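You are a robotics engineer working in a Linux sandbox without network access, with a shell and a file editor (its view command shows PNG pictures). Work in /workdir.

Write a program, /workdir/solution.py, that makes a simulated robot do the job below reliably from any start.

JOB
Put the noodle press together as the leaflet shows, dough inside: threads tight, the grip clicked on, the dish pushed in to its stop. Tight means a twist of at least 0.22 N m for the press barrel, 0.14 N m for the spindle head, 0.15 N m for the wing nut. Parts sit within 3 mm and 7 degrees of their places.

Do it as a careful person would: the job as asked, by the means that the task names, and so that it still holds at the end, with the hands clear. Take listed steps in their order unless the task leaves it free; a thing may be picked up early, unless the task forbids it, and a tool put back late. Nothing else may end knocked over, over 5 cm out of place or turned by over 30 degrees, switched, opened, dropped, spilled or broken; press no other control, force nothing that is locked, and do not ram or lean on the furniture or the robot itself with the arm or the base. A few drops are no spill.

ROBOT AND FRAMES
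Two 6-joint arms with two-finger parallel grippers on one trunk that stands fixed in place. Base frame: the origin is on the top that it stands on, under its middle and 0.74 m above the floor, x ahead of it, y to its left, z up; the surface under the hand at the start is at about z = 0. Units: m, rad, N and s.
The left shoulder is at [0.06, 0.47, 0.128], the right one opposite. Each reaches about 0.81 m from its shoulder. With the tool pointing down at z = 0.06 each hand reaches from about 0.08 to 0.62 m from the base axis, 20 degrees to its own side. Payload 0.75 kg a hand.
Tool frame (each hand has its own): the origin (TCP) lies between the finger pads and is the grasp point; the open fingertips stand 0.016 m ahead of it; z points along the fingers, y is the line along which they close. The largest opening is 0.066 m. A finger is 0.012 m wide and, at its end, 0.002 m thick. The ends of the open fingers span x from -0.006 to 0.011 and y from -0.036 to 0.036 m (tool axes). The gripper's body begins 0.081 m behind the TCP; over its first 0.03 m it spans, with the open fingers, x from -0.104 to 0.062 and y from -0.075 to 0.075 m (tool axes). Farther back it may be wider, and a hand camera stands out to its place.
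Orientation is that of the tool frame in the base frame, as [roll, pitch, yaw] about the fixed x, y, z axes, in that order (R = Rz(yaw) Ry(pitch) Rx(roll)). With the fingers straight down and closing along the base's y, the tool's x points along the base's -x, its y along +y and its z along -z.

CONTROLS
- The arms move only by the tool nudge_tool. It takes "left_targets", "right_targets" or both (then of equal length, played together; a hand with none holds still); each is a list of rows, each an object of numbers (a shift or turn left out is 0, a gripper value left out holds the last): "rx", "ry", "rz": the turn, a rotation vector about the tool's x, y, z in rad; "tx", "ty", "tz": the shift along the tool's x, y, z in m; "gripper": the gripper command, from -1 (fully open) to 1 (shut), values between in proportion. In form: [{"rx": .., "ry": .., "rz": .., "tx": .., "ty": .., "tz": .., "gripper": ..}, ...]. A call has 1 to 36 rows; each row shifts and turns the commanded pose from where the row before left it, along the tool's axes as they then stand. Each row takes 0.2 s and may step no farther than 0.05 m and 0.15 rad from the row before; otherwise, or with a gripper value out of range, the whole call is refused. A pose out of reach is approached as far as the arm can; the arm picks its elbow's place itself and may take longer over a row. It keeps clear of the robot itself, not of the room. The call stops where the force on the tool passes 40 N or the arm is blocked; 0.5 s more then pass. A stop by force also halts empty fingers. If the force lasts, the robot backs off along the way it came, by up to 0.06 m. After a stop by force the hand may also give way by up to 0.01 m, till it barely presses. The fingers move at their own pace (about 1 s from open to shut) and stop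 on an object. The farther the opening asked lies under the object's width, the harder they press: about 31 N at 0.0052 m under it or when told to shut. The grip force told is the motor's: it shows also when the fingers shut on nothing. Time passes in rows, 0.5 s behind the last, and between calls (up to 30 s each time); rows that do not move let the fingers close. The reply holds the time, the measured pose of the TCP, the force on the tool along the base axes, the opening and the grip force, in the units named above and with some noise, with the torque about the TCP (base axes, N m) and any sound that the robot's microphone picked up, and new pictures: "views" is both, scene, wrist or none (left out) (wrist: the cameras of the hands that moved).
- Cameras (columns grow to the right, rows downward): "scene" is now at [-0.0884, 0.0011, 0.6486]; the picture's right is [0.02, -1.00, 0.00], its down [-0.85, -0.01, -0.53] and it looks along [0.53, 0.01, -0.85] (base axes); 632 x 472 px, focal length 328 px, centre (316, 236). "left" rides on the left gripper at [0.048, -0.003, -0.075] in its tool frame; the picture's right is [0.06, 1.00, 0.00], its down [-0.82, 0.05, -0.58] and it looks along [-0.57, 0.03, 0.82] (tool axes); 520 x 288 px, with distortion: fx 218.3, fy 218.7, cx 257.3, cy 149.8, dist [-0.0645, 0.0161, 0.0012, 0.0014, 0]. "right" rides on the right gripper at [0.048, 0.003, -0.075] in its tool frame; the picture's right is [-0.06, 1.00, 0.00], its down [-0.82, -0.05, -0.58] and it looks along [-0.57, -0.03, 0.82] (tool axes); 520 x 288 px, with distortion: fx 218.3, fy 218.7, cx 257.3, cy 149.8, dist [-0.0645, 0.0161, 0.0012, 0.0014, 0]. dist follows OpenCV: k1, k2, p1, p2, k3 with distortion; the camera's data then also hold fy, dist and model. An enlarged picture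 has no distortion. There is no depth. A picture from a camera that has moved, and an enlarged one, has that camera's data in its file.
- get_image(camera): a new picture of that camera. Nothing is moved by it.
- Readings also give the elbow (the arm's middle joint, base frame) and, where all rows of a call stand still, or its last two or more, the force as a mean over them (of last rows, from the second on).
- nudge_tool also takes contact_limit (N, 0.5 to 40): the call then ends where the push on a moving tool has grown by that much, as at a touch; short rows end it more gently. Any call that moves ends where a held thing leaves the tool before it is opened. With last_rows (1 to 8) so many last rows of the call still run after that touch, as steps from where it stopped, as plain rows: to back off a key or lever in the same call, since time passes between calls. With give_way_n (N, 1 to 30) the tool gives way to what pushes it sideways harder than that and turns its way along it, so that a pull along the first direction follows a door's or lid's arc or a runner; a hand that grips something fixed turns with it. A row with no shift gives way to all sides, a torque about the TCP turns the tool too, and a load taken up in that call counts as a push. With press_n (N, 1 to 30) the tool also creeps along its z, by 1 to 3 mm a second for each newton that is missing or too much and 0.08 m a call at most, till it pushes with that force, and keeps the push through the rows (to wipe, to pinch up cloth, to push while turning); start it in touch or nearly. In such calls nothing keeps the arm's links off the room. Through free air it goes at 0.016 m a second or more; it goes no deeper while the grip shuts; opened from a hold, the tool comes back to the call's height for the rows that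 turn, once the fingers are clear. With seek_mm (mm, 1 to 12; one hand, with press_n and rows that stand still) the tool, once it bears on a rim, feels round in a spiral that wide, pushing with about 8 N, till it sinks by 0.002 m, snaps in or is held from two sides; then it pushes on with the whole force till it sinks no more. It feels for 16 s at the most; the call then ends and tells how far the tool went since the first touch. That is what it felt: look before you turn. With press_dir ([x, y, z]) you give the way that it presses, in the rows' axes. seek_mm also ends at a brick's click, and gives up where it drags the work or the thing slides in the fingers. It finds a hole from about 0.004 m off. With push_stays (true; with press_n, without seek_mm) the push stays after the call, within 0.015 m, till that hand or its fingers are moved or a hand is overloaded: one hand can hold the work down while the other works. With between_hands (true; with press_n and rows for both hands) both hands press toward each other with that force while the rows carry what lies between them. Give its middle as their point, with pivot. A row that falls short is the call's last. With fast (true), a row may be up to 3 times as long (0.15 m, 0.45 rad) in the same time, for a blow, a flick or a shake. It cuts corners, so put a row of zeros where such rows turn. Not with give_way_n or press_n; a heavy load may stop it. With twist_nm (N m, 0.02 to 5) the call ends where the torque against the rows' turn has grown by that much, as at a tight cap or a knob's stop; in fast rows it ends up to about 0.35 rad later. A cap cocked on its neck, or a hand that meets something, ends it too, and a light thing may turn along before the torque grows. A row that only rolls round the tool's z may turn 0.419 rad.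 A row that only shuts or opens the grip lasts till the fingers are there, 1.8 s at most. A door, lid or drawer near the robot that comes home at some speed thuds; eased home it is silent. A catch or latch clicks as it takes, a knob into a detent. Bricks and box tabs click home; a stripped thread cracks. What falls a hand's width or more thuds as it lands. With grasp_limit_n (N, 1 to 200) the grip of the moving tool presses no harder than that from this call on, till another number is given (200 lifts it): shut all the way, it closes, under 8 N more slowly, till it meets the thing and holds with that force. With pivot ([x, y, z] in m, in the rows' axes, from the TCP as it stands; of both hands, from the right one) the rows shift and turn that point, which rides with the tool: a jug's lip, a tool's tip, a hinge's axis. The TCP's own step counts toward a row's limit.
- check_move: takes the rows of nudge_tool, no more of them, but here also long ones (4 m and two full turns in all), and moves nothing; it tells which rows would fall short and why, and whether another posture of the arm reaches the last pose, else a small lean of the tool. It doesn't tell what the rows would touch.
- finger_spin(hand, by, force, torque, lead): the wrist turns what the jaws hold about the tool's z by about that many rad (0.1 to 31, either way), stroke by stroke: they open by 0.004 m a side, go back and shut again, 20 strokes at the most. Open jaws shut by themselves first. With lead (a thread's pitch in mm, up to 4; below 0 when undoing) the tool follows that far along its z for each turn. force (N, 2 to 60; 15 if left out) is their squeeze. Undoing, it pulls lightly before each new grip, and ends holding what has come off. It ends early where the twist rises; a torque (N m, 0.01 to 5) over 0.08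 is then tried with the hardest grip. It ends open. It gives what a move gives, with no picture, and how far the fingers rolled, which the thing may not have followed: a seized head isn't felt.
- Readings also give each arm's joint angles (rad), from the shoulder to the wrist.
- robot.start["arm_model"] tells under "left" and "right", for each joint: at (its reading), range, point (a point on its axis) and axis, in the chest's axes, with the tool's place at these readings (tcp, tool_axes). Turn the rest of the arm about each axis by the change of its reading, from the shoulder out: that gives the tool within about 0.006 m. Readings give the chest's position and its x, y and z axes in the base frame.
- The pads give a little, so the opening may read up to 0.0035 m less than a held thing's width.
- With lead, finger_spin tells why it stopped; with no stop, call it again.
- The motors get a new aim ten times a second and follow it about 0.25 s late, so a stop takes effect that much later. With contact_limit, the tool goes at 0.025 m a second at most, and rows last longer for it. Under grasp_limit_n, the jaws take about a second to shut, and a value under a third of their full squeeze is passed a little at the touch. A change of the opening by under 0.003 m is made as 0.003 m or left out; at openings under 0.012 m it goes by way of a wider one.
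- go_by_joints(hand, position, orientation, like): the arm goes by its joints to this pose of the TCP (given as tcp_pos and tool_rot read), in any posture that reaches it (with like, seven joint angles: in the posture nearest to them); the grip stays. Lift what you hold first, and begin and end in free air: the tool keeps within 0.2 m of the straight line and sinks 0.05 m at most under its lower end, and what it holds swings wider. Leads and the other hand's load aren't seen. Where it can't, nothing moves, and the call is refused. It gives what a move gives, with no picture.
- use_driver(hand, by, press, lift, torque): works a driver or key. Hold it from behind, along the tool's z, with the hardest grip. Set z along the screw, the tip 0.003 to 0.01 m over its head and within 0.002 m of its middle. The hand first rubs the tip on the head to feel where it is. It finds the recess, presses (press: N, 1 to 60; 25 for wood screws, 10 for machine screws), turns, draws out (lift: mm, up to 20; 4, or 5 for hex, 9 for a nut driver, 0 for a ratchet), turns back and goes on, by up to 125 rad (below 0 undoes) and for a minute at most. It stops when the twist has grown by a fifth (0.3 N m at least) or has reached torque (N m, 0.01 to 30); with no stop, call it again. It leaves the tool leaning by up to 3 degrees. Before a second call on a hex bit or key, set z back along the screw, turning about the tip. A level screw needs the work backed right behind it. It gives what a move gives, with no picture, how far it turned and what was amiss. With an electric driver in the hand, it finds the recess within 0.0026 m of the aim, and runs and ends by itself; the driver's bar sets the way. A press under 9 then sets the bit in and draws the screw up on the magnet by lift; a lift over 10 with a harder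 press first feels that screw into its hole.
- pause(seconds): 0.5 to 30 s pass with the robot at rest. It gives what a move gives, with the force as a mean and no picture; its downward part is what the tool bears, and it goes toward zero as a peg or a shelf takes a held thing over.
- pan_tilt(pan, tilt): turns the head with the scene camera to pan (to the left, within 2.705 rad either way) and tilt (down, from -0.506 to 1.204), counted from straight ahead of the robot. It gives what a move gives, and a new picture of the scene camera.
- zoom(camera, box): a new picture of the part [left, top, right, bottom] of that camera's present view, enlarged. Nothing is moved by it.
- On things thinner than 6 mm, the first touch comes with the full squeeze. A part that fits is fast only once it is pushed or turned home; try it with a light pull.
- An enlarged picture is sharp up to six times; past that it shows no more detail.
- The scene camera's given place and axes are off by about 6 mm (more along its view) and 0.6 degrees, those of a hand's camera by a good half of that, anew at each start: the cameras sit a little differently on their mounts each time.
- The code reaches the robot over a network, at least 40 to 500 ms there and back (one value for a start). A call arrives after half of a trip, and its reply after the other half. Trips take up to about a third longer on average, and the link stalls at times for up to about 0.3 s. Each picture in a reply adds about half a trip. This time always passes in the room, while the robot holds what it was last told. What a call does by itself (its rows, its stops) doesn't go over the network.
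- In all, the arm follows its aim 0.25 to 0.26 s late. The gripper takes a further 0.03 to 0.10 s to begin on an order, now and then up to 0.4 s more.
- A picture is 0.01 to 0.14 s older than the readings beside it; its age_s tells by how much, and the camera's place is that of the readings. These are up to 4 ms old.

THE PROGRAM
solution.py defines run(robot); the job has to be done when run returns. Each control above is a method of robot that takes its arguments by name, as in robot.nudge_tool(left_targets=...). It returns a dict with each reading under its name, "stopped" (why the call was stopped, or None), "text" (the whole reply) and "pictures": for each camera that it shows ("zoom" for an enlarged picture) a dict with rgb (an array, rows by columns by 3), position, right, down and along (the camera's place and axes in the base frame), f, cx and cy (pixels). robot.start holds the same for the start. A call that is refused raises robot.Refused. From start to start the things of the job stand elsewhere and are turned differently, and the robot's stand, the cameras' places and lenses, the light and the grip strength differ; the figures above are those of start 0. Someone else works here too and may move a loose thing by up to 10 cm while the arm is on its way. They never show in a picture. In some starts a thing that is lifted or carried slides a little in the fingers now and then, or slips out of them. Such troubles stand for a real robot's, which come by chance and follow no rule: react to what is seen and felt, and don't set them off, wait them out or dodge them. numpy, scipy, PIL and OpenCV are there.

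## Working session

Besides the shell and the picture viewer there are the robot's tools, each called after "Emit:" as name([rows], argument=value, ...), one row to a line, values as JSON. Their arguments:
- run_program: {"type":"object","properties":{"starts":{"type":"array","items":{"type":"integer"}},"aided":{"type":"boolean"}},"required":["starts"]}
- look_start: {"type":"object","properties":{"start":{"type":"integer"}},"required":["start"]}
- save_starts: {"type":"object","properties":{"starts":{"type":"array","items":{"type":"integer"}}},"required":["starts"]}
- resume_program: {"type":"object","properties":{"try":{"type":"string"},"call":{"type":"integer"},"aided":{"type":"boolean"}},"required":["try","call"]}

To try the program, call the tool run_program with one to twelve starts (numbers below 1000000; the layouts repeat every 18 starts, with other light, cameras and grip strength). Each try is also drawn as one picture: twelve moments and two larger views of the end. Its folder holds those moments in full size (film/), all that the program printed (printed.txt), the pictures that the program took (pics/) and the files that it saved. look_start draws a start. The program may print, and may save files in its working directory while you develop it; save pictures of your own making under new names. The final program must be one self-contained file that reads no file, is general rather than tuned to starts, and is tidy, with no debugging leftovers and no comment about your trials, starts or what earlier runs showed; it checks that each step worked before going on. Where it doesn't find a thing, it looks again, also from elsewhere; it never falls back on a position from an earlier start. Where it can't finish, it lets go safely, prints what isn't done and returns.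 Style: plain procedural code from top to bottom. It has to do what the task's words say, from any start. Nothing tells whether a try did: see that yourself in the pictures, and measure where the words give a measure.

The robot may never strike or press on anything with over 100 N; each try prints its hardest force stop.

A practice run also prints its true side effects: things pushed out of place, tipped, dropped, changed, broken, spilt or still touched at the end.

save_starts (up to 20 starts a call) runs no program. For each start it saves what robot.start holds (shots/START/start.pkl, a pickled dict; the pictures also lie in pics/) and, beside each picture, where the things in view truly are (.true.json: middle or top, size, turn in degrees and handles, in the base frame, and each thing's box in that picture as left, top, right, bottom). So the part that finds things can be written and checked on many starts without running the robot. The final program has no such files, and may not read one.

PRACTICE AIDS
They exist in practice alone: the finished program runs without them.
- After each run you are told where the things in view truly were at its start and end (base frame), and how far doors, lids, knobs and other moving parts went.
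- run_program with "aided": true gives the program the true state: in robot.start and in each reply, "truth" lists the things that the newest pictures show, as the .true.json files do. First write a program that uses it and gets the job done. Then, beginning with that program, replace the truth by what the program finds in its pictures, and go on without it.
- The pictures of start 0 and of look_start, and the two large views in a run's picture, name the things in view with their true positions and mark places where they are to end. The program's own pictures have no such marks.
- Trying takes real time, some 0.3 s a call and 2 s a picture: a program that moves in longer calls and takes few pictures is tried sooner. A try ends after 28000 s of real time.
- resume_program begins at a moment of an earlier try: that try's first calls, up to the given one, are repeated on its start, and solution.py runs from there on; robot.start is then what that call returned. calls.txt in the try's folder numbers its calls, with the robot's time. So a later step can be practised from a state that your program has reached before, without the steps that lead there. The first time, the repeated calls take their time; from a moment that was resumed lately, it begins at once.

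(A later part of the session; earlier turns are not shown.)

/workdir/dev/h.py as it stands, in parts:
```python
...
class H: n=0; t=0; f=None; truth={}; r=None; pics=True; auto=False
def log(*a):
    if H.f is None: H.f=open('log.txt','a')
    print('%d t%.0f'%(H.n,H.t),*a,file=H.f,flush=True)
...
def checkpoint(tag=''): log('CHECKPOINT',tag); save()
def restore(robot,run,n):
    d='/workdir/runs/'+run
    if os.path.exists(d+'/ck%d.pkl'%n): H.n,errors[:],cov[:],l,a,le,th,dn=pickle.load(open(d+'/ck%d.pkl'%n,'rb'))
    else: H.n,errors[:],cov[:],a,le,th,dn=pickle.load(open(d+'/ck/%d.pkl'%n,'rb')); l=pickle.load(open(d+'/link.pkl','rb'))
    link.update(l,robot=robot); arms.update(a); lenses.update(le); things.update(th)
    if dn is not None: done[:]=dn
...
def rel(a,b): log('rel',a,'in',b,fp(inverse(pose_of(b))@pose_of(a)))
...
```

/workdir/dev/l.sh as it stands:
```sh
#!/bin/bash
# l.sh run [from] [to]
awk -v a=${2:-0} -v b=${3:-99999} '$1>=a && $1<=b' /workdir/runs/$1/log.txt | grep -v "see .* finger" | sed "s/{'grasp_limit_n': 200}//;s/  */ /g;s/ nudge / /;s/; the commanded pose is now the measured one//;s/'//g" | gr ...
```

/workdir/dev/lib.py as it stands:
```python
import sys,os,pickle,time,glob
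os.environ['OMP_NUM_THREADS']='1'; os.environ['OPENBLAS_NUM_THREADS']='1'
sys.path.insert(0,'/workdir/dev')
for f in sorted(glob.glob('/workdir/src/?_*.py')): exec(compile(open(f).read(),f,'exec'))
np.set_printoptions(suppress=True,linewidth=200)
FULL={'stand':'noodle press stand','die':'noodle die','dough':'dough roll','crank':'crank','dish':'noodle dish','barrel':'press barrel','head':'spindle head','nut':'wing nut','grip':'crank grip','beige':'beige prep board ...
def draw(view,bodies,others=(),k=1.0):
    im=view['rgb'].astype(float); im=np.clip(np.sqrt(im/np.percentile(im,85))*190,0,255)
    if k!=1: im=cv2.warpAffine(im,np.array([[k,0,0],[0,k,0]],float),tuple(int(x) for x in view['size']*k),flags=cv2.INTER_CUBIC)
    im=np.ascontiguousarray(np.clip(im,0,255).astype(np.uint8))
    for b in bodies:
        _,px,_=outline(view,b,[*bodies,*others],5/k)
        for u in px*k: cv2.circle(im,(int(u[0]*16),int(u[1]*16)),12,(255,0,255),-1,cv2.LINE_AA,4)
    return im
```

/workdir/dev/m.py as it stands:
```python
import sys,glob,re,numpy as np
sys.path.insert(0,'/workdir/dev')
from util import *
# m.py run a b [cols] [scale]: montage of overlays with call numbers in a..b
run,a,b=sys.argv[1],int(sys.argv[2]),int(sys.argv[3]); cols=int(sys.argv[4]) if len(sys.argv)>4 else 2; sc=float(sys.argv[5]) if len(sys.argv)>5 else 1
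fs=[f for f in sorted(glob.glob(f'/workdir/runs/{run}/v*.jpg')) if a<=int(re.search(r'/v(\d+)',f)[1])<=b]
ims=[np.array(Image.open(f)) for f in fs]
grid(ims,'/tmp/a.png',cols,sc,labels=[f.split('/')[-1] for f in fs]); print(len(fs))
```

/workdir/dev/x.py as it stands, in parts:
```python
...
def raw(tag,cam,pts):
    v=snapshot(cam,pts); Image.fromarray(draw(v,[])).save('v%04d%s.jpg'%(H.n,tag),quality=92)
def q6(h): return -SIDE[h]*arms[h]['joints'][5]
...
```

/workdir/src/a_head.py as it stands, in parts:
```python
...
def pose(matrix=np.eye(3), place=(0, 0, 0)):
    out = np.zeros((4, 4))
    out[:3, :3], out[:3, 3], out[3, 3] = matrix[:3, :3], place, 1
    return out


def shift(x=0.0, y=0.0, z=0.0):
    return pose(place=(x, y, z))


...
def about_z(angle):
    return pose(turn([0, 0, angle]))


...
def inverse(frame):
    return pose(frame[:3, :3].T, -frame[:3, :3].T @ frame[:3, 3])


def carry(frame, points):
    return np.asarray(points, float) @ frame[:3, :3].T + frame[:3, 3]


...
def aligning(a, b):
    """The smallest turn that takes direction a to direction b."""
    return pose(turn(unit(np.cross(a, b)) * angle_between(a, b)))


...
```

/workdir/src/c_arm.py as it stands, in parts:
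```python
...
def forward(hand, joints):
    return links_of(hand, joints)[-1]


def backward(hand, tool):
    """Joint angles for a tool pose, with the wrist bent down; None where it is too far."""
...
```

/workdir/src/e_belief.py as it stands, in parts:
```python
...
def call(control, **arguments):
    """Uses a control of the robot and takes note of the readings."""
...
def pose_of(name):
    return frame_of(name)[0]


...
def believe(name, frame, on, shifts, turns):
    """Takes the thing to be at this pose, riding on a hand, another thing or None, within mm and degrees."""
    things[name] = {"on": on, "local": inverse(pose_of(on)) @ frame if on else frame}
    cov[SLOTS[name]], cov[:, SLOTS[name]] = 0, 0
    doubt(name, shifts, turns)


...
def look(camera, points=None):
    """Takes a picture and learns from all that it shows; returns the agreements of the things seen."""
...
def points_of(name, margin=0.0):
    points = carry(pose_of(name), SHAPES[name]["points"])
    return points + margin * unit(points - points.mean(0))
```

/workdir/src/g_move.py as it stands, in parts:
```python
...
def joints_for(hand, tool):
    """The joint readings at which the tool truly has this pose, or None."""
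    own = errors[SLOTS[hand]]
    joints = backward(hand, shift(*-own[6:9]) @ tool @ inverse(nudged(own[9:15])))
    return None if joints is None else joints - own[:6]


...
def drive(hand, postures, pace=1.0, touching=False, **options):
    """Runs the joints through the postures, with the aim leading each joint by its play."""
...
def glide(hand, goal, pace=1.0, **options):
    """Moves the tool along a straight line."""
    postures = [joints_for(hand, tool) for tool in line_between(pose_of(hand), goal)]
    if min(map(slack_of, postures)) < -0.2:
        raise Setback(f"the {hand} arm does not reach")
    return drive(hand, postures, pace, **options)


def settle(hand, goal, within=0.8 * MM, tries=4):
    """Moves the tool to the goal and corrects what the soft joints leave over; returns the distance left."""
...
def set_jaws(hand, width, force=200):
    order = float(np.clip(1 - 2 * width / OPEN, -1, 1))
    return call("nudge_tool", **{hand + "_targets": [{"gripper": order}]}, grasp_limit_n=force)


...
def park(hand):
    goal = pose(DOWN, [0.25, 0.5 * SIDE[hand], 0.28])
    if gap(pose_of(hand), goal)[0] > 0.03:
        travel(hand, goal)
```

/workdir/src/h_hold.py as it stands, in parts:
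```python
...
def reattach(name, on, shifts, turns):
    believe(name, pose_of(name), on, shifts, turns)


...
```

```bash
cd /workdir; W=170 dev/l.sh 020_start0 | grep -v "see "; python dev/m.py 020_start0 208 290 5 0.45
```

```text
208 t324 L 30 [257.5 -18.7 166.1] z[0.4 1.8]v yaw-180 F [-7.3 19.1 -6.2] Mz0.10 w35.9/2 
210 t326 L 5 [257.7 -18.9 162.6] z[2.2 -2.5]v yaw180 F [7.5 -18.6 3.6] Mz0.13 w35.9/2 
211 t328 L 4 [257.0 -18.1 169.5] z[2.5 -3.5]v yaw180 F [6.8 -16.5 1.7] Mz-0.06 w35.9/2 
212 t329 L 4 [257.0 -18.2 169.7] z[2.4 -3.5]v yaw180 F [-4.4 12.8 -4.7] Mz-0.03 w35.9/2 
214 t329 rel dough in stand [0.2 -0.1 128.7] z[0.9 0.3]^ yaw28
215 t331 L 4 [256.1 -17.9 164.9] z[2.2 -3.6]v yaw180 F [7.2 -19.7 3.8] Mz0.11 w35.9/2 
216 t333 L 4 [257.7 -18.2 165.4] z[1.6 -3.9]v yaw-180 F [-7.6 16.1 -4.9] Mz0.05 w35.9/2 
218 t333 rel dough in stand [0.3 -0.4 124.5] z[0.2 0.3]^ yaw28
218 t333 CHECKPOINT above
219 t335 L 4 [257.6 -18.8 157.5] z[1.6 -4.3]v yaw-180 F [7.6 -18.0 3.2] Mz0.04 w35.9/2 
219 t335 rel dough in stand [0.6 0.4 116.9] z[0.1 -0.1]^ yaw28
220 t336 L 4 [257.8 -18.8 149.0] z[1.6 -4.3]v yaw-180 F [1.5 -3.9 3.6] Mz0.06 w35.9/2 
220 t336 rel dough in stand [0.4 0.5 108.4] z[0.1 -0.1]^ yaw28
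221 t338 L 4 [258.0 -18.5 141.4] z[1.6 -4.2]v yaw-180 F [1.0 -5.4 3.4] Mz-0.01 w35.9/2 
221 t338 rel dough in stand [0.2 0.2 100.8] z[0.1 -0.1]^ yaw28
222 t339 L 4 [258.4 -19.0 138.6] z[1.6 -4.3]v yaw-180 F [1.1 -2.8 3.4] Mz0.07 w35.9/1 
222 t339 rel dough in stand [-0.0 0.9 98.0] z[0.1 -0.2]^ yaw28
223 t340 L 4 [258.5 -19.1 138.3] z[1.7 -4.4]v yaw-180 F [0.8 -2.2 3.4] Mz0.08 w35.9/2 
224 t342 L 1 [257.7 -20.1 139.7] z[1.6 -4.6]v yaw-180 F [0.6 -1.8 0.8] Mz0.02 w53.6/0 
225 t343 L 6 [256.5 -17.7 169.7] z[1.5 -4.8]v yaw-180 F [-0.9 0.4 -5.7] Mz0.11 w53.6/0 
227 t349 L 24 [245.8 503.9 278.0] z[0.6 -1.7]v yaw-180 F [6.4 -0.3 5.6] Mz0.14 w53.6/0 
228 t349 CHECKPOINT dough
228 t349 picks [(left, -55, np.float64(1.48)), (left, 40, np.float64(1.49)), (left, -50, np.float64(1.62)), (left, 40, np.float64(1.64)), (left, 45, np.float64(1.72)), (l
228 t349 place [460.0 340.0 8.0] z[0.0 0.0]^ yaw0 1.1260397580000001
229 t352 L 1 [245.5 503.9 277.7] z[0.5 -1.7]v yaw-180 F [-1.3 -1.0 -0.5] Mz0.05 w65.9/0 
230 t358 L 28 [418.3 356.4 95.1] z[20.0 -28.2]v yaw-23 F [1.3 -0.1 3.7] Mz-0.14 w65.9/0 
232 t360 L 7 [433.0 337.5 65.0] z[20.4 -27.8]v yaw-23 F [-8.1 1.4 2.2] Mz-0.04 w65.9/0 
234 t362 L 6 [444.7 323.4 43.8] z[20.3 -28.0]v yaw-23 F [-8.4 2.5 2.3] Mz-0.07 w65.9/0 
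235 t364 L 3 [446.4 320.9 44.6] z[20.8 -27.9]v yaw-23 F [-4.6 2.1 0.6] Mz-0.06 w65.9/0 
236 t365 L 4 [445.2 321.4 43.1] z[20.6 -28.1]v yaw-23 F [2.2 0.2 1.0] Mz-0.05 w65.9/0 
237 t366 L 4 [445.1 322.0 43.2] z[20.4 -28.0]v yaw-23 F [-0.3 -1.0 -5.2] Mz0.05 w65.9/0 
238 t368 L 1 [445.4 322.6 44.6] z[20.5 -28.2]v yaw-23 F [-1.6 -1.2 0.5] Mz0.19 w57.3/31 
239 t370 L 7 [441.9 322.6 74.3] z[19.7 -28.2]v yaw-23 F [-0.5 -1.5 -9.7] Mz0.00 w57.3/31 
240 t370 rel head in left [12.8 0.2 17.0] z[-47.2 -0.1]v yaw99
241 t378 L 36 [509.7 371.0 133.0] z[21.6 -43.0]v yaw126 F [-9.0 -0.7 -1.6] Mz0.02 w57.3/30 
242 t381 L 10 [459.8 346.3 59.8] z[13.0 -45.5]v yaw105 F [1.3 1.0 1.6] Mz-0.15 w57.3/31 
244 t383 L 6 [459.1 346.0 35.9] z[12.9 -45.4]v yaw106 F [2.0 0.5 2.0] Mz-0.12 w57.3/31 
245 t384 L 4 [458.3 345.5 30.4] z[12.5 -45.7]v yaw105 F [-3.0 0.1 6.0] Mz0.07 w57.3/31 
246 t386 L 4 [459.0 345.1 30.2] z[12.9 -45.8]v yaw105 F [-3.8 0.4 6.4] Mz-0.06 w57.3/31 
247 t387 L 4 [459.0 345.2 30.2] z[12.9 -45.8]v yaw105 F [-4.3 -0.8 2.8] Mz0.13 w57.3/31 
248 t389 L 1 [458.7 345.3 30.0] z[12.8 -45.7]v yaw105 F [-2.3 0.2 -0.7] Mz-0.02 w65.9/0 
249 t392 L 10 [447.6 392.5 65.7] z[12.9 -46.1]v yaw104 F [-0.2 -0.8 -7.7] Mz0.11 w65.9/0 
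250 t392 [461.4 337.0 8.9] z[-0.3 0.6]^ yaw-0
250 t392 CHECKPOINT upright
250 t392 final [np.float64(0.01), np.float64(0.01), np.float64(0.02), np.float64(0.02), np.float64(0.02), np.float64(0.02)]
251 t394 L 1 [447.2 391.5 65.3] z[12.8 -46.1]v yaw104 F [0.5 -0.6 -6.3] Mz0.12 w65.9/0 
252 t399 L 23 [462.6 339.9 103.7] z[0.3 -0.2]v yaw165 F [-1.3 0.9 2.0] Mz-0.12 w65.9/0 
254 t402 L 8 [462.6 338.6 63.0] z[0.4 0.0]v yaw166 F [1.7 -0.7 3.6] Mz-0.08 w65.9/0 
256 t404 L 5 [463.5 337.7 34.2] z[0.4 -0.1]v yaw166 F [1.2 0.4 3.8] Mz-0.18 w65.9/0 
257 t405 L 4 [462.5 338.8 32.5] z[0.3 -0.1]v yaw166 F [2.0 -1.9 3.3] Mz0.02 w65.9/0 
258 t407 L 1 [461.0 339.1 31.7] z[-0.2 -0.2]v yaw166 F [-1.1 -1.2 3.5] Mz0.07 w57.0/31 
259 t409 L 7 [459.7 339.8 62.6] z[-1.1 0.2]v yaw166 F [-0.8 -0.3 -8.6] Mz-0.14 w57.0/31 
260 t409 rel head in left [-0.7 0.0 22.5] z[0.1 0.1]v yaw165
261 t415 L 23 [257.8 -19.1 153.1] z[0.7 1.1]v yaw180 F [-5.3 12.7 -4.9] Mz-0.15 w56.6/30 
263 t417 L 4 [258.9 -20.4 150.7] z[0.2 0.7]v yaw-180 F [7.2 -18.3 2.2] Mz0.17 w56.6/30 
264 t418 L 4 [259.3 -21.4 150.7] z[0.2 0.2]v yaw180 F [6.9 -20.0 0.9] Mz0.06 w56.6/30 
265 t419 L 4 [259.2 -20.4 152.9] z[0.3 0.4]v yaw180 F [-0.9 1.5 -8.2] Mz-0.06 w56.6/30 
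266 t421 L 4 [259.3 -20.3 153.2] z[0.3 0.4]v yaw180 F [5.1 -11.7 -1.5] Mz-0.10 w56.6/30 
268 t421 rel head in stand [0.4 0.5 129.3] z[0.3 0.3]^ yaw179
269 t423 L 4 [259.8 -21.4 146.6] z[0.4 0.3]v yaw180 F [8.1 -19.4 1.8] Mz-0.10 w56.6/30 
270 t424 L 4 [259.2 -20.2 143.6] z[0.0 0.5]v yaw180 F [7.8 -22.2 1.8] Mz-0.11 w56.6/30 
271 t426 L 4 [259.6 -19.9 148.2] z[0.1 0.4]v yaw-180 F [-2.6 3.5 -8.1] Mz0.13 w56.6/30 
273 t426 rel head in stand [0.2 -0.3 124.5] z[0.1 0.2]^ yaw180
273 t426 CHECKPOINT above
274 t428 L 4 [260.7 -21.2 144.3] z[0.4 -0.0]v yaw-180 F [4.8 -15.3 1.3] Mz0.12 w56.6/30 
274 t428 rel head in stand [-0.6 1.3 120.4] z[0.3 -0.2]^ yaw180
275 t429 L 4 [260.4 -20.3 140.4] z[0.3 -0.3]v yaw-180 F [5.1 -12.9 1.4] Mz0.12 w56.6/30 
275 t429 rel head in stand [-0.4 0.4 116.5] z[0.1 -0.4]^ yaw180
276 t430 L 4 [260.4 -20.3 133.6] z[0.3 -0.0]v yaw-180 F [-3.4 9.7 1.2] Mz0.15 w56.6/30 
276 t430 rel head in stand [-0.4 0.4 109.7] z[0.2 -0.2]^ yaw180
277 t432 L 4 [260.4 -20.3 133.5] z[0.2 -0.0]v yaw-180 F [2.5 -7.3 12.0] Mz0.14 w56.6/30 
277 t432 rel head in stand [-0.4 0.4 109.6] z[0.1 -0.2]^ yaw180
279 t432 rel head in stand [-0.1 0.1 109.8] z[0.1 -0.1]^ yaw180
279 t432 CHECKPOINT on

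22
```

View /tmp/a.png

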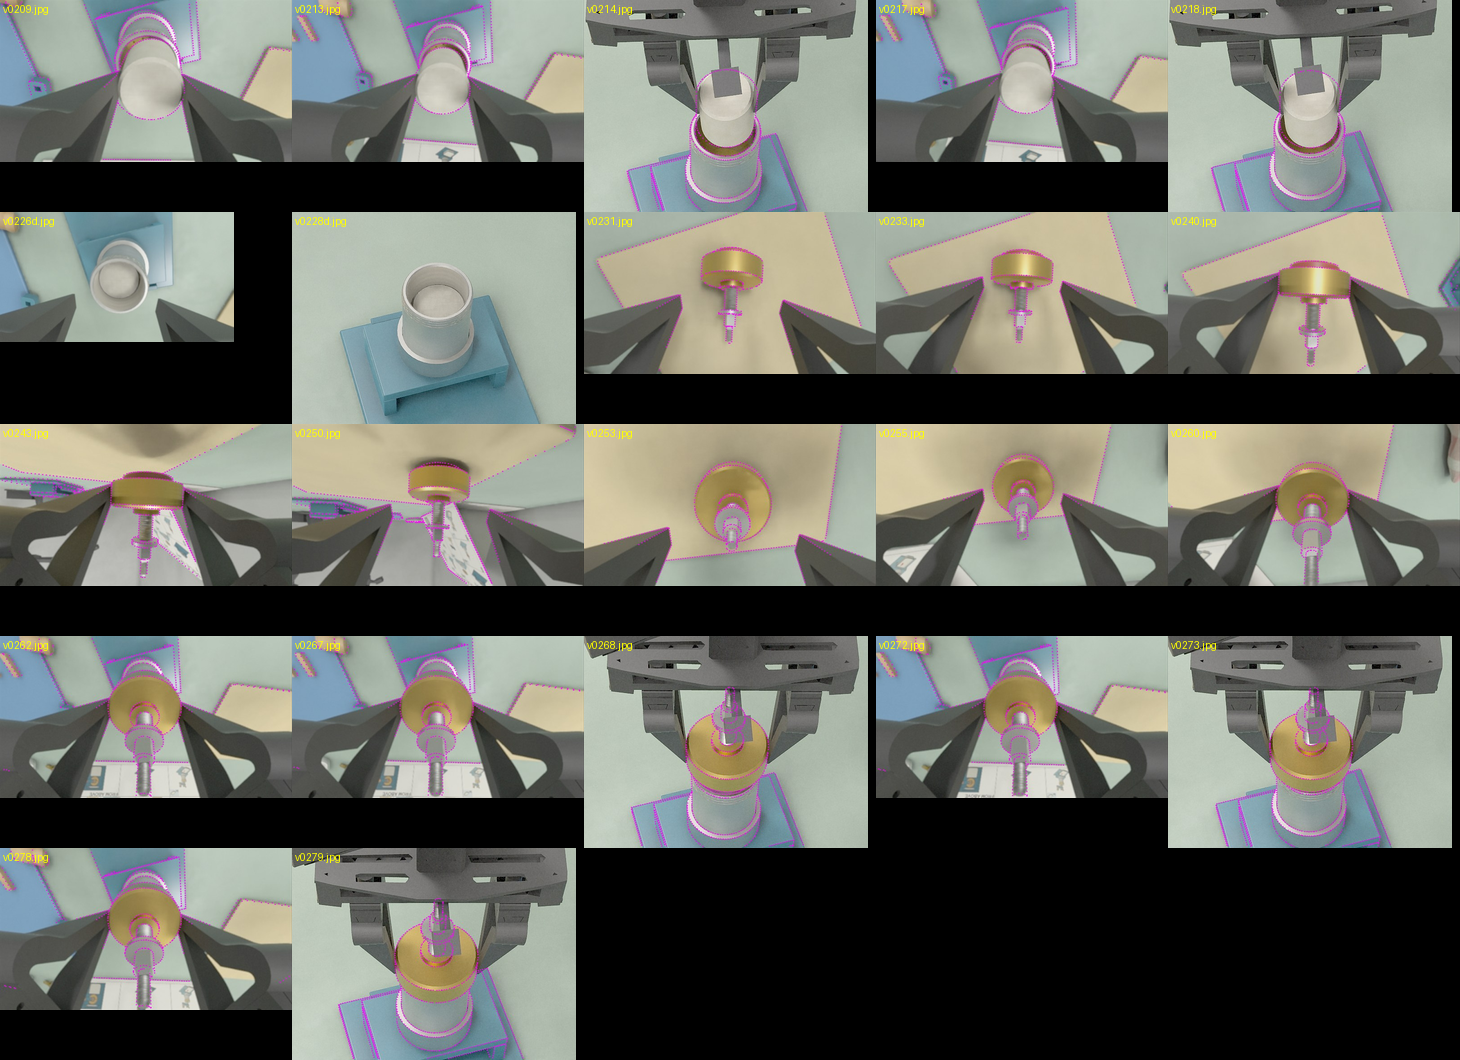

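```bash
cd /workdir; W=200 dev/l.sh 017_start0 | grep -v "see " | cut -c1-190 | tail -42
```

```text
156 t240 L 4 [260.9 -16.7 107.9] z[0.2 -0.1]v yaw-87 F [5.1 -9.8 1.6] Mz-0.15 w63.6/0 
157 t241 L 4 [256.8 -16.5 108.2] z[-0.1 0.4]v yaw-87 F [-0.5 3.8 -5.3] Mz-0.13 w63.6/0 
158 t243 L 4 [256.6 -18.1 110.5] z[0.0 0.0]v yaw-87 F [0.3 1.3 -2.7] Mz0.07 w63.6/0 
159 t244 L 4 [256.3 -17.6 109.7] z[-0.0 0.1]v yaw-87 F [4.7 -12.6 2.0] Mz0.09 w63.6/0 
160 t246 L 1 [256.5 -16.6 108.8] z[-0.3 0.3]v yaw-87 F [1.8 -7.3 0.4] Mz0.18 w49.6/31 
160 t246 CHECKPOINT regrip
161 t248 L 6 {press_n: 3, twist_nm: 0.2} [257.4 -17.0 108.2] z[-0.1 -0.4]v yaw-138 F [0.7 -2.9 3.1] Mz0.16 w49.6/31   + 0.894/0.900 tot 5.11
162 t250 L 6 {press_n: 3, twist_nm: 0.2} [258.2 -18.4 107.6] z[0.2 -1.1]v yaw170 F [1.3 -5.2 5.1] Mz0.19 w49.6/31   + 0.905/0.900 tot 6.02
163 t251 L 6 {press_n: 3, twist_nm: 0.2} [257.3 -19.8 107.0] z[0.2 -1.4]v yaw119 F [0.4 -1.4 6.0] Mz0.12 w49.6/31   + 0.894/0.900 tot 6.91
164 t253 L 6 {press_n: 3, twist_nm: 0.2} [255.6 -19.7 106.5] z[-0.1 -1.4]v yaw67 F [-0.8 0.8 3.9] Mz0.18 w49.6/31   + 0.897/0.900 tot 7.81
165 t255 L 6 {press_n: 3, twist_nm: 0.2} [254.9 -18.8 105.6] z[-0.2 -1.0]v yaw15 F [1.8 -6.4 11.5] Mz0.19 w49.6/31   + 0.908/0.900 tot 8.72
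166 t257 L 6 {press_n: 3, twist_nm: 0.2} [255.1 -17.2 104.9] z[-0.1 -0.9]v yaw-36 F [0.4 -3.7 15.2] Mz0.19 w49.6/31   + 0.893/0.900 tot 9.61
167 t258 L 1 [255.0 -17.1 105.0] z[-0.1 -0.9]v yaw-36 F [-2.1 3.7 -2.2] Mz-0.02 w63.6/0 
168 t265 L 28 [260.9 -16.9 90.1] z[-0.1 0.9]v yaw-88 F [-2.8 8.6 0.1] Mz-0.15 w63.6/0 
169 t266 L 5 [258.1 -16.0 96.5] z[-0.4 0.8]v yaw-87 F [1.7 -0.5 -5.3] Mz-0.15 w63.6/0 
170 t268 L 4 [257.9 -15.9 103.3] z[-0.1 0.3]v yaw-87 F [1.4 -3.3 -5.2] Mz0.05 w63.6/0 
171 t269 L 4 [258.0 -18.4 105.6] z[0.4 -0.4]v yaw-87 F [4.5 -8.9 -2.3] Mz0.02 w63.6/0 
172 t270 L 4 [256.8 -18.0 105.0] z[0.0 -0.2]v yaw-87 F [-2.9 5.6 1.0] Mz0.11 w63.6/0 
173 t272 L 1 [256.3 -16.4 102.8] z[-0.2 0.3]v yaw-87 F [3.4 -10.5 7.6] Mz0.06 w49.6/31 
173 t272 CHECKPOINT regrip
174 t274 L 6 {press_n: 3, twist_nm: 0.2} [258.0 -16.9 102.3] z[-0.0 -0.2]v yaw-138 F [-3.0 6.2 3.9] Mz0.16 w49.6/31   + 0.893/0.900 tot 10.50
175 t276 L 6 {press_n: 3, twist_nm: 0.2} [258.8 -18.6 101.7] z[0.1 -0.8]v yaw170 F [-5.1 9.0 -0.1] Mz0.17 w49.6/31   + 0.899/0.900 tot 11.40
176 t278 L 6 {press_n: 3, twist_nm: 0.2} [257.7 -20.3 100.9] z[0.0 -1.1]v yaw119 F [-4.7 9.8 2.5] Mz0.18 w49.6/31   + 0.900/0.900 tot 12.30
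177 t279 L 6 {press_n: 3, twist_nm: 0.2} [256.4 -19.7 98.8] z[-0.2 -0.8]v yaw85 F [-0.6 3.0 0.3] Mz-0.61 w48.8/29 stopped in row 6 (left hand): the torque grew by the amount asked  + 0.589/0
177 t279 CHECKPOINT first stop
178 t280 L 1 [256.4 -19.7 98.8] z[-0.2 -0.8]v yaw85 F [-3.0 2.0 -0.5] Mz0.69 w48.8/29   + 0.000/0.050 tot 12.89
179 t281 L 1 [256.3 -19.2 98.9] z[-0.2 -0.6]v yaw83 F [0.9 -5.2 3.4] Mz0.96 w48.8/30   + 0.040/0.050 tot 12.93
180 t282 L 1 [256.3 -18.1 98.7] z[-0.3 -0.4]v yaw80 F [-3.7 6.1 0.1] Mz0.81 w49.2/30   + 0.054/0.050 tot 12.99
181 t282 L 1 [256.8 -17.2 98.8] z[-0.4 -0.1]v yaw77 F [1.1 -4.5 4.6] Mz0.89 w49.6/32   + 0.046/0.050 tot 13.03
182 t283 L 1 [257.2 -15.9 99.0] z[-0.3 0.1]v yaw74 F [-2.1 3.4 2.1] Mz0.78 w49.6/31   + 0.052/0.050 tot 13.08
183 t284 L 1 [257.9 -14.8 99.0] z[-0.4 0.3]v yaw71 F [2.0 -5.1 6.3] Mz0.50 w48.8/29   + 0.062/0.050 tot 13.15
184 t285 L 1 [258.6 -14.0 99.0] z[-0.4 0.4]v yaw68 F [-2.1 5.1 3.7] Mz0.61 w48.8/29   + 0.048/0.050 tot 13.19
185 t285 L 1 [259.3 -13.6 99.0] z[-0.3 0.5]v yaw65 F [-3.0 8.5 2.3] Mz0.71 w48.5/28   + 0.044/0.050 tot 13.24
186 t286 L 1 [260.4 -13.8 98.8] z[-0.3 0.2]v yaw63 F [1.3 -4.1 6.4] Mz0.72 w48.8/29   + 0.051/0.050 tot 13.29
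187 t287 L 1 [261.6 -13.0 98.7] z[-0.1 0.3]v yaw59 F [1.7 -0.9 2.9] Mz0.14 w48.1/28   + 0.066/0.050 tot 13.36
188 t288 L 1 [262.5 -12.4 98.7] z[-0.1 0.4]v yaw57 F [-7.0 19.2 0.0] Mz0.56 w47.7/25   + 0.041/0.050 tot 13.40
189 t289 L 1 [263.9 -11.7 98.8] z[-0.2 0.4]v yaw53 F [0.0 5.1 3.4] Mz0.21 w46.6/29   + 0.063/0.050 tot 13.46
190 t290 L 1 [264.7 -11.4 98.7] z[-0.2 0.4]v yaw51 F [2.4 1.6 3.9] Mz0.33 w46.2/28   + 0.043/0.050 tot 13.50
191 t290 L 1 [266.1 -10.9 98.6] z[-0.2 0.4]v yaw48 F [3.3 -1.5 5.6] Mz0.12 w45.5/26   + 0.054/0.050 tot 13.56
192 t292 L 1 [256.2 -18.4 100.5] z[-0.2 -0.5]v yaw47 F [-4.8 13.2 -1.6] Mz0.11 w65.9/0 
194 t292 rel barrel in stand [-0.0 0.8 46.4] z[0.5 -0.0]^ yaw-77
```

```bash
cd /workdir; cat >> dev/x.py <<'E'
def roll(h,by,sink=0.0,step=0.15,**k):
    n=int(abs(by)/step)+1; a=q6(h)
    r=call('nudge_tool',**{h+'_targets':[{'rz':by/n,'tz':sink/n}]*n},**k)
    arms[h]['aim']=arms[h]['joints'] if r['stopped'] else backward(h,forward(h,arms[h]['aim'])@about_z(by)@shift(z=sink))
    H.tot=getattr(H,'tot',0)+q6(h)-a; log('+ %.3f/%.3f tot %.2f'%(q6(h)-a,by,H.tot)); return r
def regrip(h,q,point,force=200,back=14):
    set_jaws(h,min(OPEN,arms[h]['width']+back*MM))
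    T=pose_of(h); T=pose(aligning(T[:3,2],-UP)@T@about_z(q-q6(h)),point)@shift(*-PINCH*[0,1,1])
    drive(h,[joints_for(h,T)],2.5); settle(h,T,1*MM,3); set_jaws(h,0,force)
E
cat > solution.py <<'E'
exec(open('/workdir/dev/x.py').read())
def run(robot):
    H.auto=True; restore(robot,'020_start0',279)
    h='left'; n='head'
    for k in range(5):
        by=min(2.9-q6(h),5.3)
        r=roll(h,by,by/6.28*0.004,twist_nm=0.15); rel(n,'stand')
        if r['stopped']: break
        z=(inverse(pose_of('stand'))@pose_of(n))[2,3]
        believe(n,pose(pose_of(n),carry(pose_of('stand'),[0,0,z])),'stand',[.3,.3,1],1)
        regrip(h,-2.5,carry(pose_of(n),[0,0,0.015]))
        reattach(n,h,1,1)
    checkpoint('stop')
    for k in range(14):
        r=roll(h,0.008)
        if r['left_wrist_torque'][2]>0.95: break
    reattach(n,'stand',1,1); set_jaws(h,OPEN); checkpoint('tight')
    glide(h,shift(z=0.03)@pose_of(h)); 
    for a in (0,0.4,0.4):
        if a: roll(h,-a)
        look(h,points_of(n,0.02)); raw('s',h,carry(pose_of(n),[[0,0,0.05],[0,0,0.08]]))
    glide(h,shift(z=0.06)@pose_of(h)); park(h); look('scene',points_of(n,0.03)); raw('s','scene',carry(pose_of(n),[[0,0,0.05],[0,0,0.08]])); rel(n,'stand'); checkpoint('end')
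E
```

```text
(no output)
```

Emit:
resume_program(try="020_start0", call=279)

```text
start 0: the program crashed; ended at 496 s after 38 calls; force stops 0; side effects: none; picture: runs/021_start0/film.png
truly, at the start (base frame, m): noodle press stand middle [0.419, -0.041, 0.028], turned -96.0 degrees; noodle die middle [0.396, 0.175, 0.013], turned 13.0 degrees; dough roll middle [0.338, 0.42, 0.027], turned 34.0 degrees; crank middle [0.376, -0.182, 0.025], turned -9.0 degrees; noodle dish middle [0.542, -0.417, 0.01], turned 153.0 degrees; press barrel middle [0.342, 0.291, 0.046], turned 86.0 degrees; spindle head middle [0.434, 0.331, 0.037], turned 147.0 degrees; wing nut middle [0.574, -0.302, 0.009], turned -91.0 degrees; crank grip middle [0.23, -0.18, 0.015], turned 140.0 degrees; beige prep board middle [0.402, 0.286, 0.004], turned -94.0 degrees; blue prep board middle [0.339, -0.323, 0.008], turned -86.0 degrees; noodle press leaflet middle [0.639, -0.028, 0.133], turned -90.0 degrees
truly, at the end (base frame, m): noodle press stand middle [0.243, -0.026, 0.028], turned -74.0 degrees; dough roll middle [0.265, -0.021, 0.081], turned -103.0 degrees; crank middle [0.376, -0.182, 0.025], turned -9.0 degrees; noodle dish middle [0.542, -0.417, 0.01], turned 153.0 degrees; press barrel middle [0.265, -0.02, 0.082], turned 71.0 degrees; spindle head middle [0.265, -0.02, 0.143], turned 104.0 degrees; wing nut middle [0.574, -0.302, 0.009], turned -91.0 degrees; crank grip middle [0.23, -0.18, 0.015], turned 140.0 degrees; blue prep board middle [0.339, -0.323, 0.008], turned -86.0 degrees; beige prep board middle [0.402, 0.286, 0.004], turned -94.0 degrees; noodle press leaflet middle [0.639, -0.028, 0.133], turned -90.0 degrees
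Traceback (most recent call last):
  File "solution.py", line 22, in run
    glide(h,shift(z=0.06)@pose_of(h)); park(h); look('scene',points_of(n,0.03)); raw('s','scene',carry(pose_of(n),[[0,0,0.05],[0,0,0.08]])); rel(n,'stand'); checkpoint('end')
    ~~~~~^^^^^^^^^^^^^^^^^^^^^^^^^^^^
  File "/workdir/src/g_move.py", line 81, in glide
    raise Setback(f"the {hand} arm does not reach")
<run_path>.Setback: the left arm does not reach
```

```bash
cd /workdir; W=190 dev/l.sh 021_start0 | grep -v "see " | sed 's/\[2[0-9.]* -[0-9.]* /[/'; python dev/m.py 021_start0 280 390 2 1
```

```text
280 t439 L 28 {twist_nm: 0.15} [130.6] z[0.2 0.0]v yaw-53 F [2.0 -4.9 10.9] Mz0.15 w57.3/31   + 4.070/4.077 tot 4.07
280 t439 rel head in stand [-0.4 1.0 106.8] z[0.5 -0.1]^ yaw-54
281 t441 L 1 [130.7] z[0.2 0.0]v yaw-53 F [-1.6 3.2 -2.1] Mz0.03 w65.9/0 
282 t446 L 23 [131.6] z[0.1 -0.4]v yaw-104 F [-1.8 4.2 0.2] Mz-0.13 w65.9/0 
283 t448 L 4 [131.0] z[0.1 -0.5]v yaw-104 F [2.0 -7.1 2.5] Mz0.11 w65.9/0 
284 t449 L 4 [130.7] z[-0.0 0.4]v yaw-104 F [-3.0 4.4 -1.0] Mz0.01 w65.9/0 
285 t450 L 4 [131.2] z[0.0 0.2]v yaw-105 F [-4.4 11.5 -2.8] Mz0.04 w65.9/0 
286 t452 L 1 [131.2] z[0.1 0.0]v yaw-105 F [1.4 -1.7 3.1] Mz0.17 w57.3/30 
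287 t460 L 36 {twist_nm: 0.15} [128.6] z[0.0 0.1]v yaw-48 F [3.2 -11.6 9.4] Mz0.15 w57.3/30   + 5.298/5.300 tot 9.37
287 t460 rel head in stand [-0.1 -0.3 104.2] z[0.5 0.3]^ yaw3
288 t461 L 1 [126.9] z[0.1 -0.2]v yaw-48 F [2.4 -7.9 4.3] Mz0.07 w65.9/0 
289 t466 L 23 [133.7] z[0.0 -0.8]v yaw-105 F [6.0 -13.1 1.3] Mz-0.11 w65.9/0 
290 t467 L 4 [125.3] z[-0.1 0.7]v yaw-104 F [-2.4 4.1 2.8] Mz-0.06 w65.9/0 
291 t469 L 4 [127.5] z[-0.0 0.1]v yaw-104 F [1.2 -1.9 -4.2] Mz-0.10 w65.9/0 
292 t470 L 1 [127.7] z[-0.0 -0.0]v yaw-104 F [1.3 -4.2 0.3] Mz-0.09 w56.6/31 
293 t477 L 36 {twist_nm: 0.15} [126.5] z[-0.2 0.1]v yaw73 F [-0.8 2.0 -0.8] Mz-0.41 w56.6/31 stopped in row 23 (left hand): the torque grew by the amount asked  + 3.184/5.300 tot
293 t477 rel head in stand [1.1 -0.8 103.0] z[-0.4 -0.1]^ yaw-180
293 t477 CHECKPOINT stop
294 t478 L 1 [126.5] z[-0.2 0.1]v yaw73 F [-2.0 1.7 -0.5] Mz-0.19 w56.6/31   + -0.002/0.008 tot 12.55
295 t479 L 1 [126.5] z[-0.2 0.1]v yaw73 F [-2.3 2.8 -0.1] Mz0.01 w56.6/31   + 0.000/0.008 tot 12.55
296 t480 L 1 [126.5] z[-0.2 0.1]v yaw73 F [-1.7 3.2 0.7] Mz0.29 w56.6/30   + 0.002/0.008 tot 12.55
297 t480 L 1 [126.5] z[-0.2 0.1]v yaw73 F [-1.6 2.6 0.2] Mz0.27 w56.6/30   + 0.000/0.008 tot 12.55
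298 t481 L 1 [126.5] z[-0.2 0.1]v yaw73 F [-2.2 2.1 -0.6] Mz0.42 w56.6/30   + 0.007/0.008 tot 12.56
299 t482 L 1 [126.5] z[-0.2 0.1]v yaw72 F [-2.2 2.2 0.1] Mz0.41 w56.6/31   + 0.009/0.008 tot 12.57
300 t483 L 1 [126.5] z[-0.2 0.1]v yaw72 F [-1.8 2.3 0.1] Mz0.42 w56.6/30   + 0.005/0.008 tot 12.57
301 t484 L 1 [126.5] z[-0.2 0.1]v yaw72 F [-2.2 2.6 -0.5] Mz0.41 w56.6/30   + 0.008/0.008 tot 12.58
302 t484 L 1 [126.5] z[-0.2 0.2]v yaw71 F [-2.0 1.6 -0.2] Mz0.35 w56.6/30   + 0.015/0.008 tot 12.60
303 t485 L 1 [126.5] z[-0.2 0.2]v yaw70 F [-2.4 3.0 -0.1] Mz0.43 w56.6/31   + 0.005/0.008 tot 12.60
304 t486 L 1 [126.5] z[-0.2 0.1]v yaw70 F [-1.2 2.1 0.2] Mz0.37 w56.6/31   + 0.003/0.008 tot 12.60
305 t487 L 1 [126.5] z[-0.2 0.1]v yaw69 F [-1.1 1.3 -0.9] Mz0.37 w56.6/30   + 0.016/0.008 tot 12.62
306 t487 L 1 [126.5] z[-0.2 0.1]v yaw69 F [-1.6 2.5 0.3] Mz0.38 w56.6/31   + 0.005/0.008 tot 12.63
307 t488 L 1 [126.5] z[-0.2 0.1]v yaw69 F [-2.3 2.6 -0.4] Mz0.37 w56.6/31   + 0.004/0.008 tot 12.63
308 t490 L 1 [126.5] z[-0.2 0.1]v yaw68 F [-1.9 2.4 -0.4] Mz0.11 w65.9/0 
308 t490 CHECKPOINT tight
309 t492 L 8 [153.0] z[-0.3 0.4]v yaw69 F [-5.5 11.5 -4.0] Mz-0.11 w65.9/0 
312 t494 L 3 [155.0] z[-0.3 0.3]v yaw91 F [-0.4 2.5 0.2] Mz-0.13 w65.9/0   + -0.398/-0.400 tot 12.23
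315 t496 L 3 [154.9] z[-0.3 0.3]v yaw114 F [-0.4 3.2 -0.1] Mz-0.12 w65.9/0   + -0.401/-0.400 tot 11.83

6
```

View /tmp/a.png

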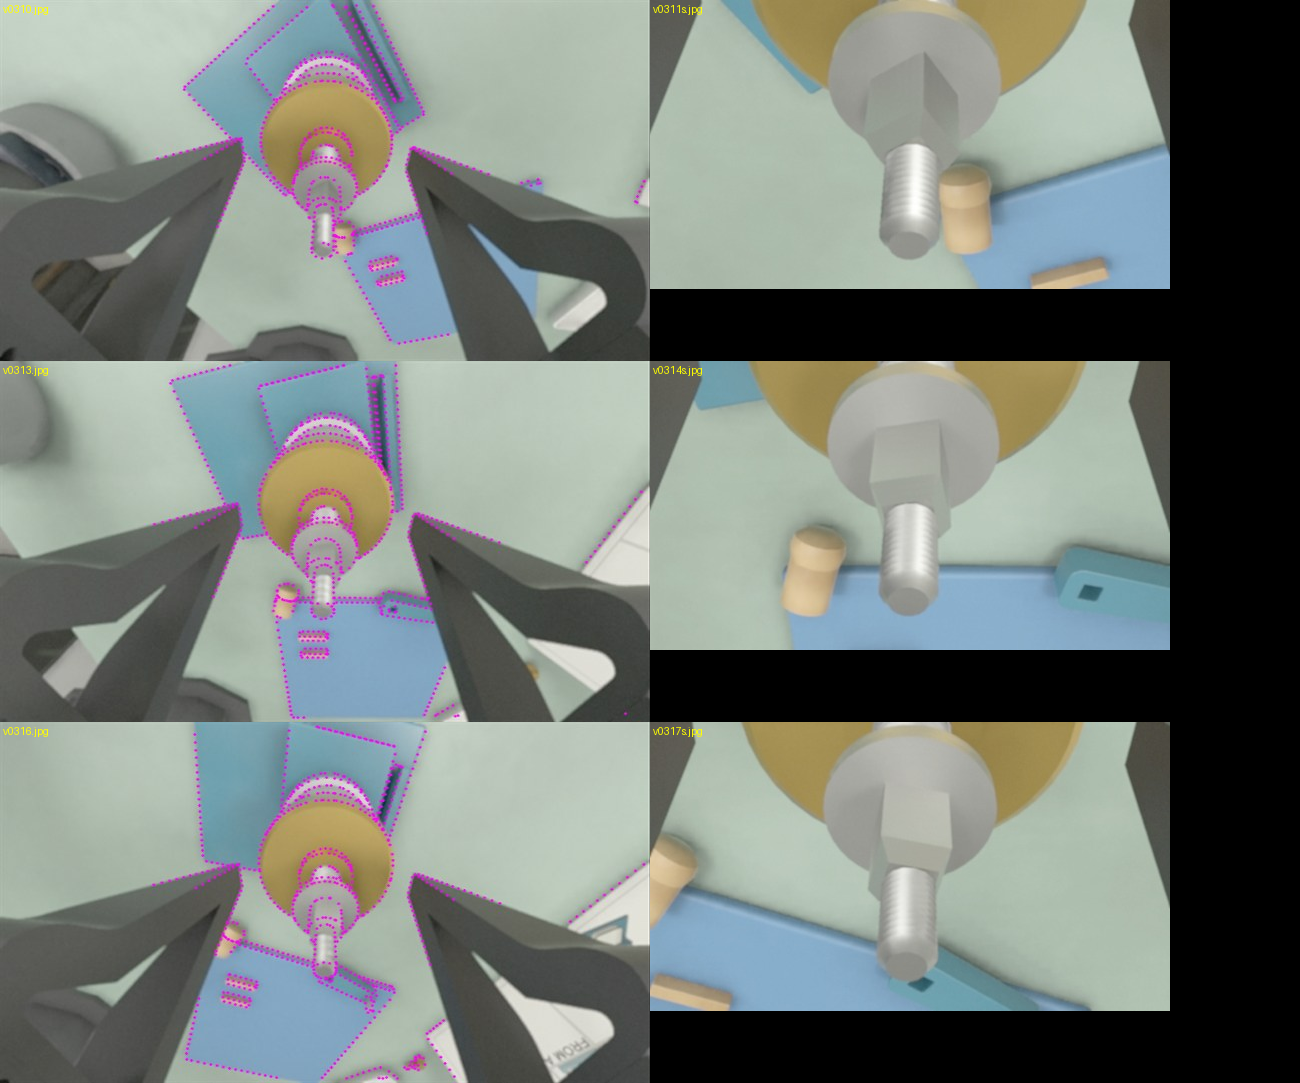

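```bash
cd /workdir; cat >> dev/x.py <<'E'
def truth(*names):
    r=call('zoom',camera='scene',box=[200,150,430,330])
    for n in names:
        t=H.truth.get(FULL[n]); log('TRUE',n,{k:v for k,v in t.items() if k not in('name','box','size')} if t else None)
E
cat > solution.py <<'E'
exec(open('/workdir/dev/x.py').read())
def run(robot):
    H.auto=True; restore(robot,'021_start0',307)
    h='left'; n='head'
    truth(n)
    for k in range(4):
        r=roll(h,0.08,step=0.02); truth(n)
    for k in range(3):
        r=roll(h,-0.05,step=0.02); truth(n)
    for k in range(3):
        r=roll(h,0.1,step=0.02); truth(n)
E
```

```text
(no output)
```

Emit:
resume_program(try="021_start0", call=307, aided=true)

```text
start 0: the program ran to its end; ended at 505 s after 21 calls; force stops 0; side effects: press head is still touched; picture: runs/022_start0/film.png
truly, at the start (base frame, m): noodle press stand middle [0.419, -0.041, 0.028], turned -96.0 degrees; noodle die middle [0.396, 0.175, 0.013], turned 13.0 degrees; dough roll middle [0.338, 0.42, 0.027], turned 34.0 degrees; crank middle [0.376, -0.182, 0.025], turned -9.0 degrees; noodle dish middle [0.542, -0.417, 0.01], turned 153.0 degrees; press barrel middle [0.342, 0.291, 0.046], turned 86.0 degrees; spindle head middle [0.434, 0.331, 0.037], turned 147.0 degrees; wing nut middle [0.574, -0.302, 0.009], turned -91.0 degrees; crank grip middle [0.23, -0.18, 0.015], turned 140.0 degrees; beige prep board middle [0.402, 0.286, 0.004], turned -94.0 degrees; blue prep board middle [0.339, -0.323, 0.008], turned -86.0 degrees; noodle press leaflet middle [0.639, -0.028, 0.133], turned -90.0 degrees
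truly, at the end (base frame, m): noodle press stand middle [0.244, -0.026, 0.028], turned -74.0 degrees; crank middle [0.376, -0.182, 0.025], turned -9.0 degrees; noodle dish middle [0.542, -0.417, 0.01], turned 153.0 degrees; press barrel middle [0.265, -0.02, 0.082], turned 71.0 degrees; spindle head middle [0.265, -0.02, 0.143], turned 103.0 degrees; wing nut middle [0.574, -0.302, 0.009], turned -91.0 degrees; crank grip middle [0.23, -0.18, 0.015], turned 140.0 degrees; blue prep board middle [0.339, -0.323, 0.008], turned -86.0 degrees; beige prep board middle [0.402, 0.286, 0.004], turned -94.0 degrees; noodle press leaflet middle [0.639, -0.028, 0.133], turned -90.0 degrees
```

```bash
cd /workdir; W=190 dev/l.sh 022_start0 | grep -v "see " | sed 's/\[2[0-9.]* -[0-9.]* /[/'
```

```text
308 t0 TRUE head {centre: [0.265, -0.02, 0.143], yaw: 105.0, tilt: 0, foot_top_z: [0.102, 0.184]}
309 t490 L 5 [126.5] z[-0.3 0.1]v yaw65 F [0.9 -8.1 3.4] Mz0.95 w57.0/31   + 0.062/0.080 tot 0.06
310 t490 TRUE head {centre: [0.265, -0.02, 0.143], yaw: 104.0, tilt: 0, foot_top_z: [0.102, 0.184]}
311 t492 L 5 [126.6] z[-0.2 0.5]v yaw60 F [-7.5 17.6 -0.6] Mz0.66 w57.3/31   + 0.090/0.080 tot 0.15
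312 t492 TRUE head {centre: [0.265, -0.02, 0.143], yaw: 104.0, tilt: 0, foot_top_z: [0.102, 0.184]}
313 t493 L 5 [126.6] z[-0.2 0.8]v yaw55 F [-3.6 8.4 0.1] Mz0.39 w56.6/30   + 0.090/0.080 tot 0.24
314 t493 TRUE head {centre: [0.265, -0.02, 0.143], yaw: 104.0, tilt: 0, foot_top_z: [0.102, 0.184]}
315 t495 L 5 [126.5] z[-0.1 0.7]v yaw51 F [-2.9 7.2 -0.6] Mz0.63 w56.2/30   + 0.074/0.080 tot 0.32
316 t495 TRUE head {centre: [0.265, -0.02, 0.143], yaw: 104.0, tilt: 0, foot_top_z: [0.102, 0.184]}
317 t496 L 3 [126.7] z[-0.1 0.9]v yaw52 F [-4.0 15.8 0.0] Mz-0.20 w55.9/28   + -0.015/-0.050 tot 0.30
318 t496 TRUE head {centre: [0.265, -0.02, 0.143], yaw: 104.0, tilt: 0, foot_top_z: [0.102, 0.184]}
319 t498 L 3 [126.7] z[-0.2 1.0]v yaw55 F [-0.3 6.3 3.0] Mz-0.47 w55.9/28   + -0.044/-0.050 tot 0.26
320 t498 TRUE head {centre: [0.265, -0.02, 0.143], yaw: 105.0, tilt: 0, foot_top_z: [0.102, 0.184]}
321 t499 L 3 [126.7] z[-0.2 1.2]v yaw58 F [-3.9 16.6 0.2] Mz-0.45 w55.9/28   + -0.052/-0.050 tot 0.20
322 t499 TRUE head {centre: [0.265, -0.02, 0.143], yaw: 108.0, tilt: 0, foot_top_z: [0.102, 0.184]}
323 t501 L 6 [126.7] z[-0.2 1.0]v yaw54 F [1.7 -1.0 3.7] Mz0.36 w55.9/28   + 0.068/0.100 tot 0.27
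324 t501 TRUE head {centre: [0.265, -0.02, 0.143], yaw: 104.0, tilt: 0, foot_top_z: [0.102, 0.184]}
325 t502 L 6 [126.6] z[-0.2 1.1]v yaw48 F [4.0 -6.7 5.8] Mz0.33 w55.1/26   + 0.104/0.100 tot 0.38
326 t502 TRUE head {centre: [0.265, -0.02, 0.143], yaw: 104.0, tilt: 0, foot_top_z: [0.102, 0.184]}
327 t505 L 6 [126.4] z[-0.0 1.0]v yaw42 F [1.0 6.7 1.5] Mz0.06 w54.0/29   + 0.106/0.100 tot 0.48
328 t505 TRUE head {centre: [0.265, -0.02, 0.143], yaw: 103.0, tilt: 0, foot_top_z: [0.102, 0.184]}
```

```bash
cd /workdir; ls runs/021_start0/pics | tail -8; cat runs/021_start0/pics/$(ls runs/021_start0/pics | tail -2 | head -1) | tr -d '\n ' | cut -c1-600; echo; tail -3 runs/021_start0/calls.txt | cut -c1-200; cat dev/testfind.py
```

```text
369_zoom.json
369_zoom.png
370_zoom.json
370_zoom.png
373_zoom.json
373_zoom.png
374_zoom.json
374_zoom.png
{"position":[0.2414,0.0182,0.2267],"right":[0.8862,0.4632,0.0031],"down":[0.3735,-0.7187,0.5864],"along":[0.2738,-0.5186,-0.81],"f":691.8,"cx":267.8,"cy":102.0,"age_s":0.03}

315 495.5 s nudge_tool
316 495.5 s zoom
317 496.0 s zoom
exec(open('/workdir/dev/lib.py').read())
from util import *
poses=pickle.load(open('/workdir/data/poses.pkl','rb')); cams=pickle.load(open('/workdir/data/cams.pkl','rb'))
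class Fake:
    def __init__(s,d): s.d=d; s.start={**d['r'],'pictures':{'scene':d['scene'],'left':d['left2'],'right':d['right2']}}; s.n=0
    def zoom(s,camera,box):
        f=s.d['scene']; b=np.array(box,float); s.n+=1
        if b[2]-b[0]>450: return {'pictures':{'zoom':f}}
        c=((b[:2]+b[2:])/2-[f['cx'],f['cy']])/f['f']
        L=list(s.d['zoom'].values()) if b[2]-b[0]<170 else []
        off=lambda p:np.abs(c*p['f']+[p['cx'],p['cy']]-[316,236]).max()
        L=[p for p in L if off(p)<130] or s.d['over']
        return {'pictures':{'zoom':min(L,key=off)}}
_br=best_rest
def best_rest(v,n,sp):
    r=_br(v,n,sp); log.append('%.2f'%r[0]); return r
for s in map(int,sys.argv[1:]):
    d=load(s); things.clear(); link.clear(); errors[:]=0; cov[:]=0; R=Fake(d); begin(R); t=time.process_time()
    V=survey(); out=[]
    for n in SHAPES:
        log=[]; ok=find(V,n); e=''
        if ok and n in FULL:
            T=cams[s]@poses[s,n][0]; F=pose_of(n); m=SHAPES[n]['middle']
            e='%.0f/%.0f'%(np.linalg.norm(carry(T,m)-carry(F,m))/MM,angle_between(T[:3,2],F[:3,2])/DEG)
            if n in('stand','crank','blue') and gap(T,F)[1]>0.2: e+='YAW'
        out.append(f"{n}:{','.join(log)}{'' if ok else ' FAIL'} {e}")
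    print(s,'%.0fs'%(time.process_time()-t),R.n,' | '.join(out),flush=True)
    for v in V: v['pose']=camera_of('scene')[0]
    grid([draw(v,occluders(v)) for v in V],f'/tmp/f{s}.png',2)
```

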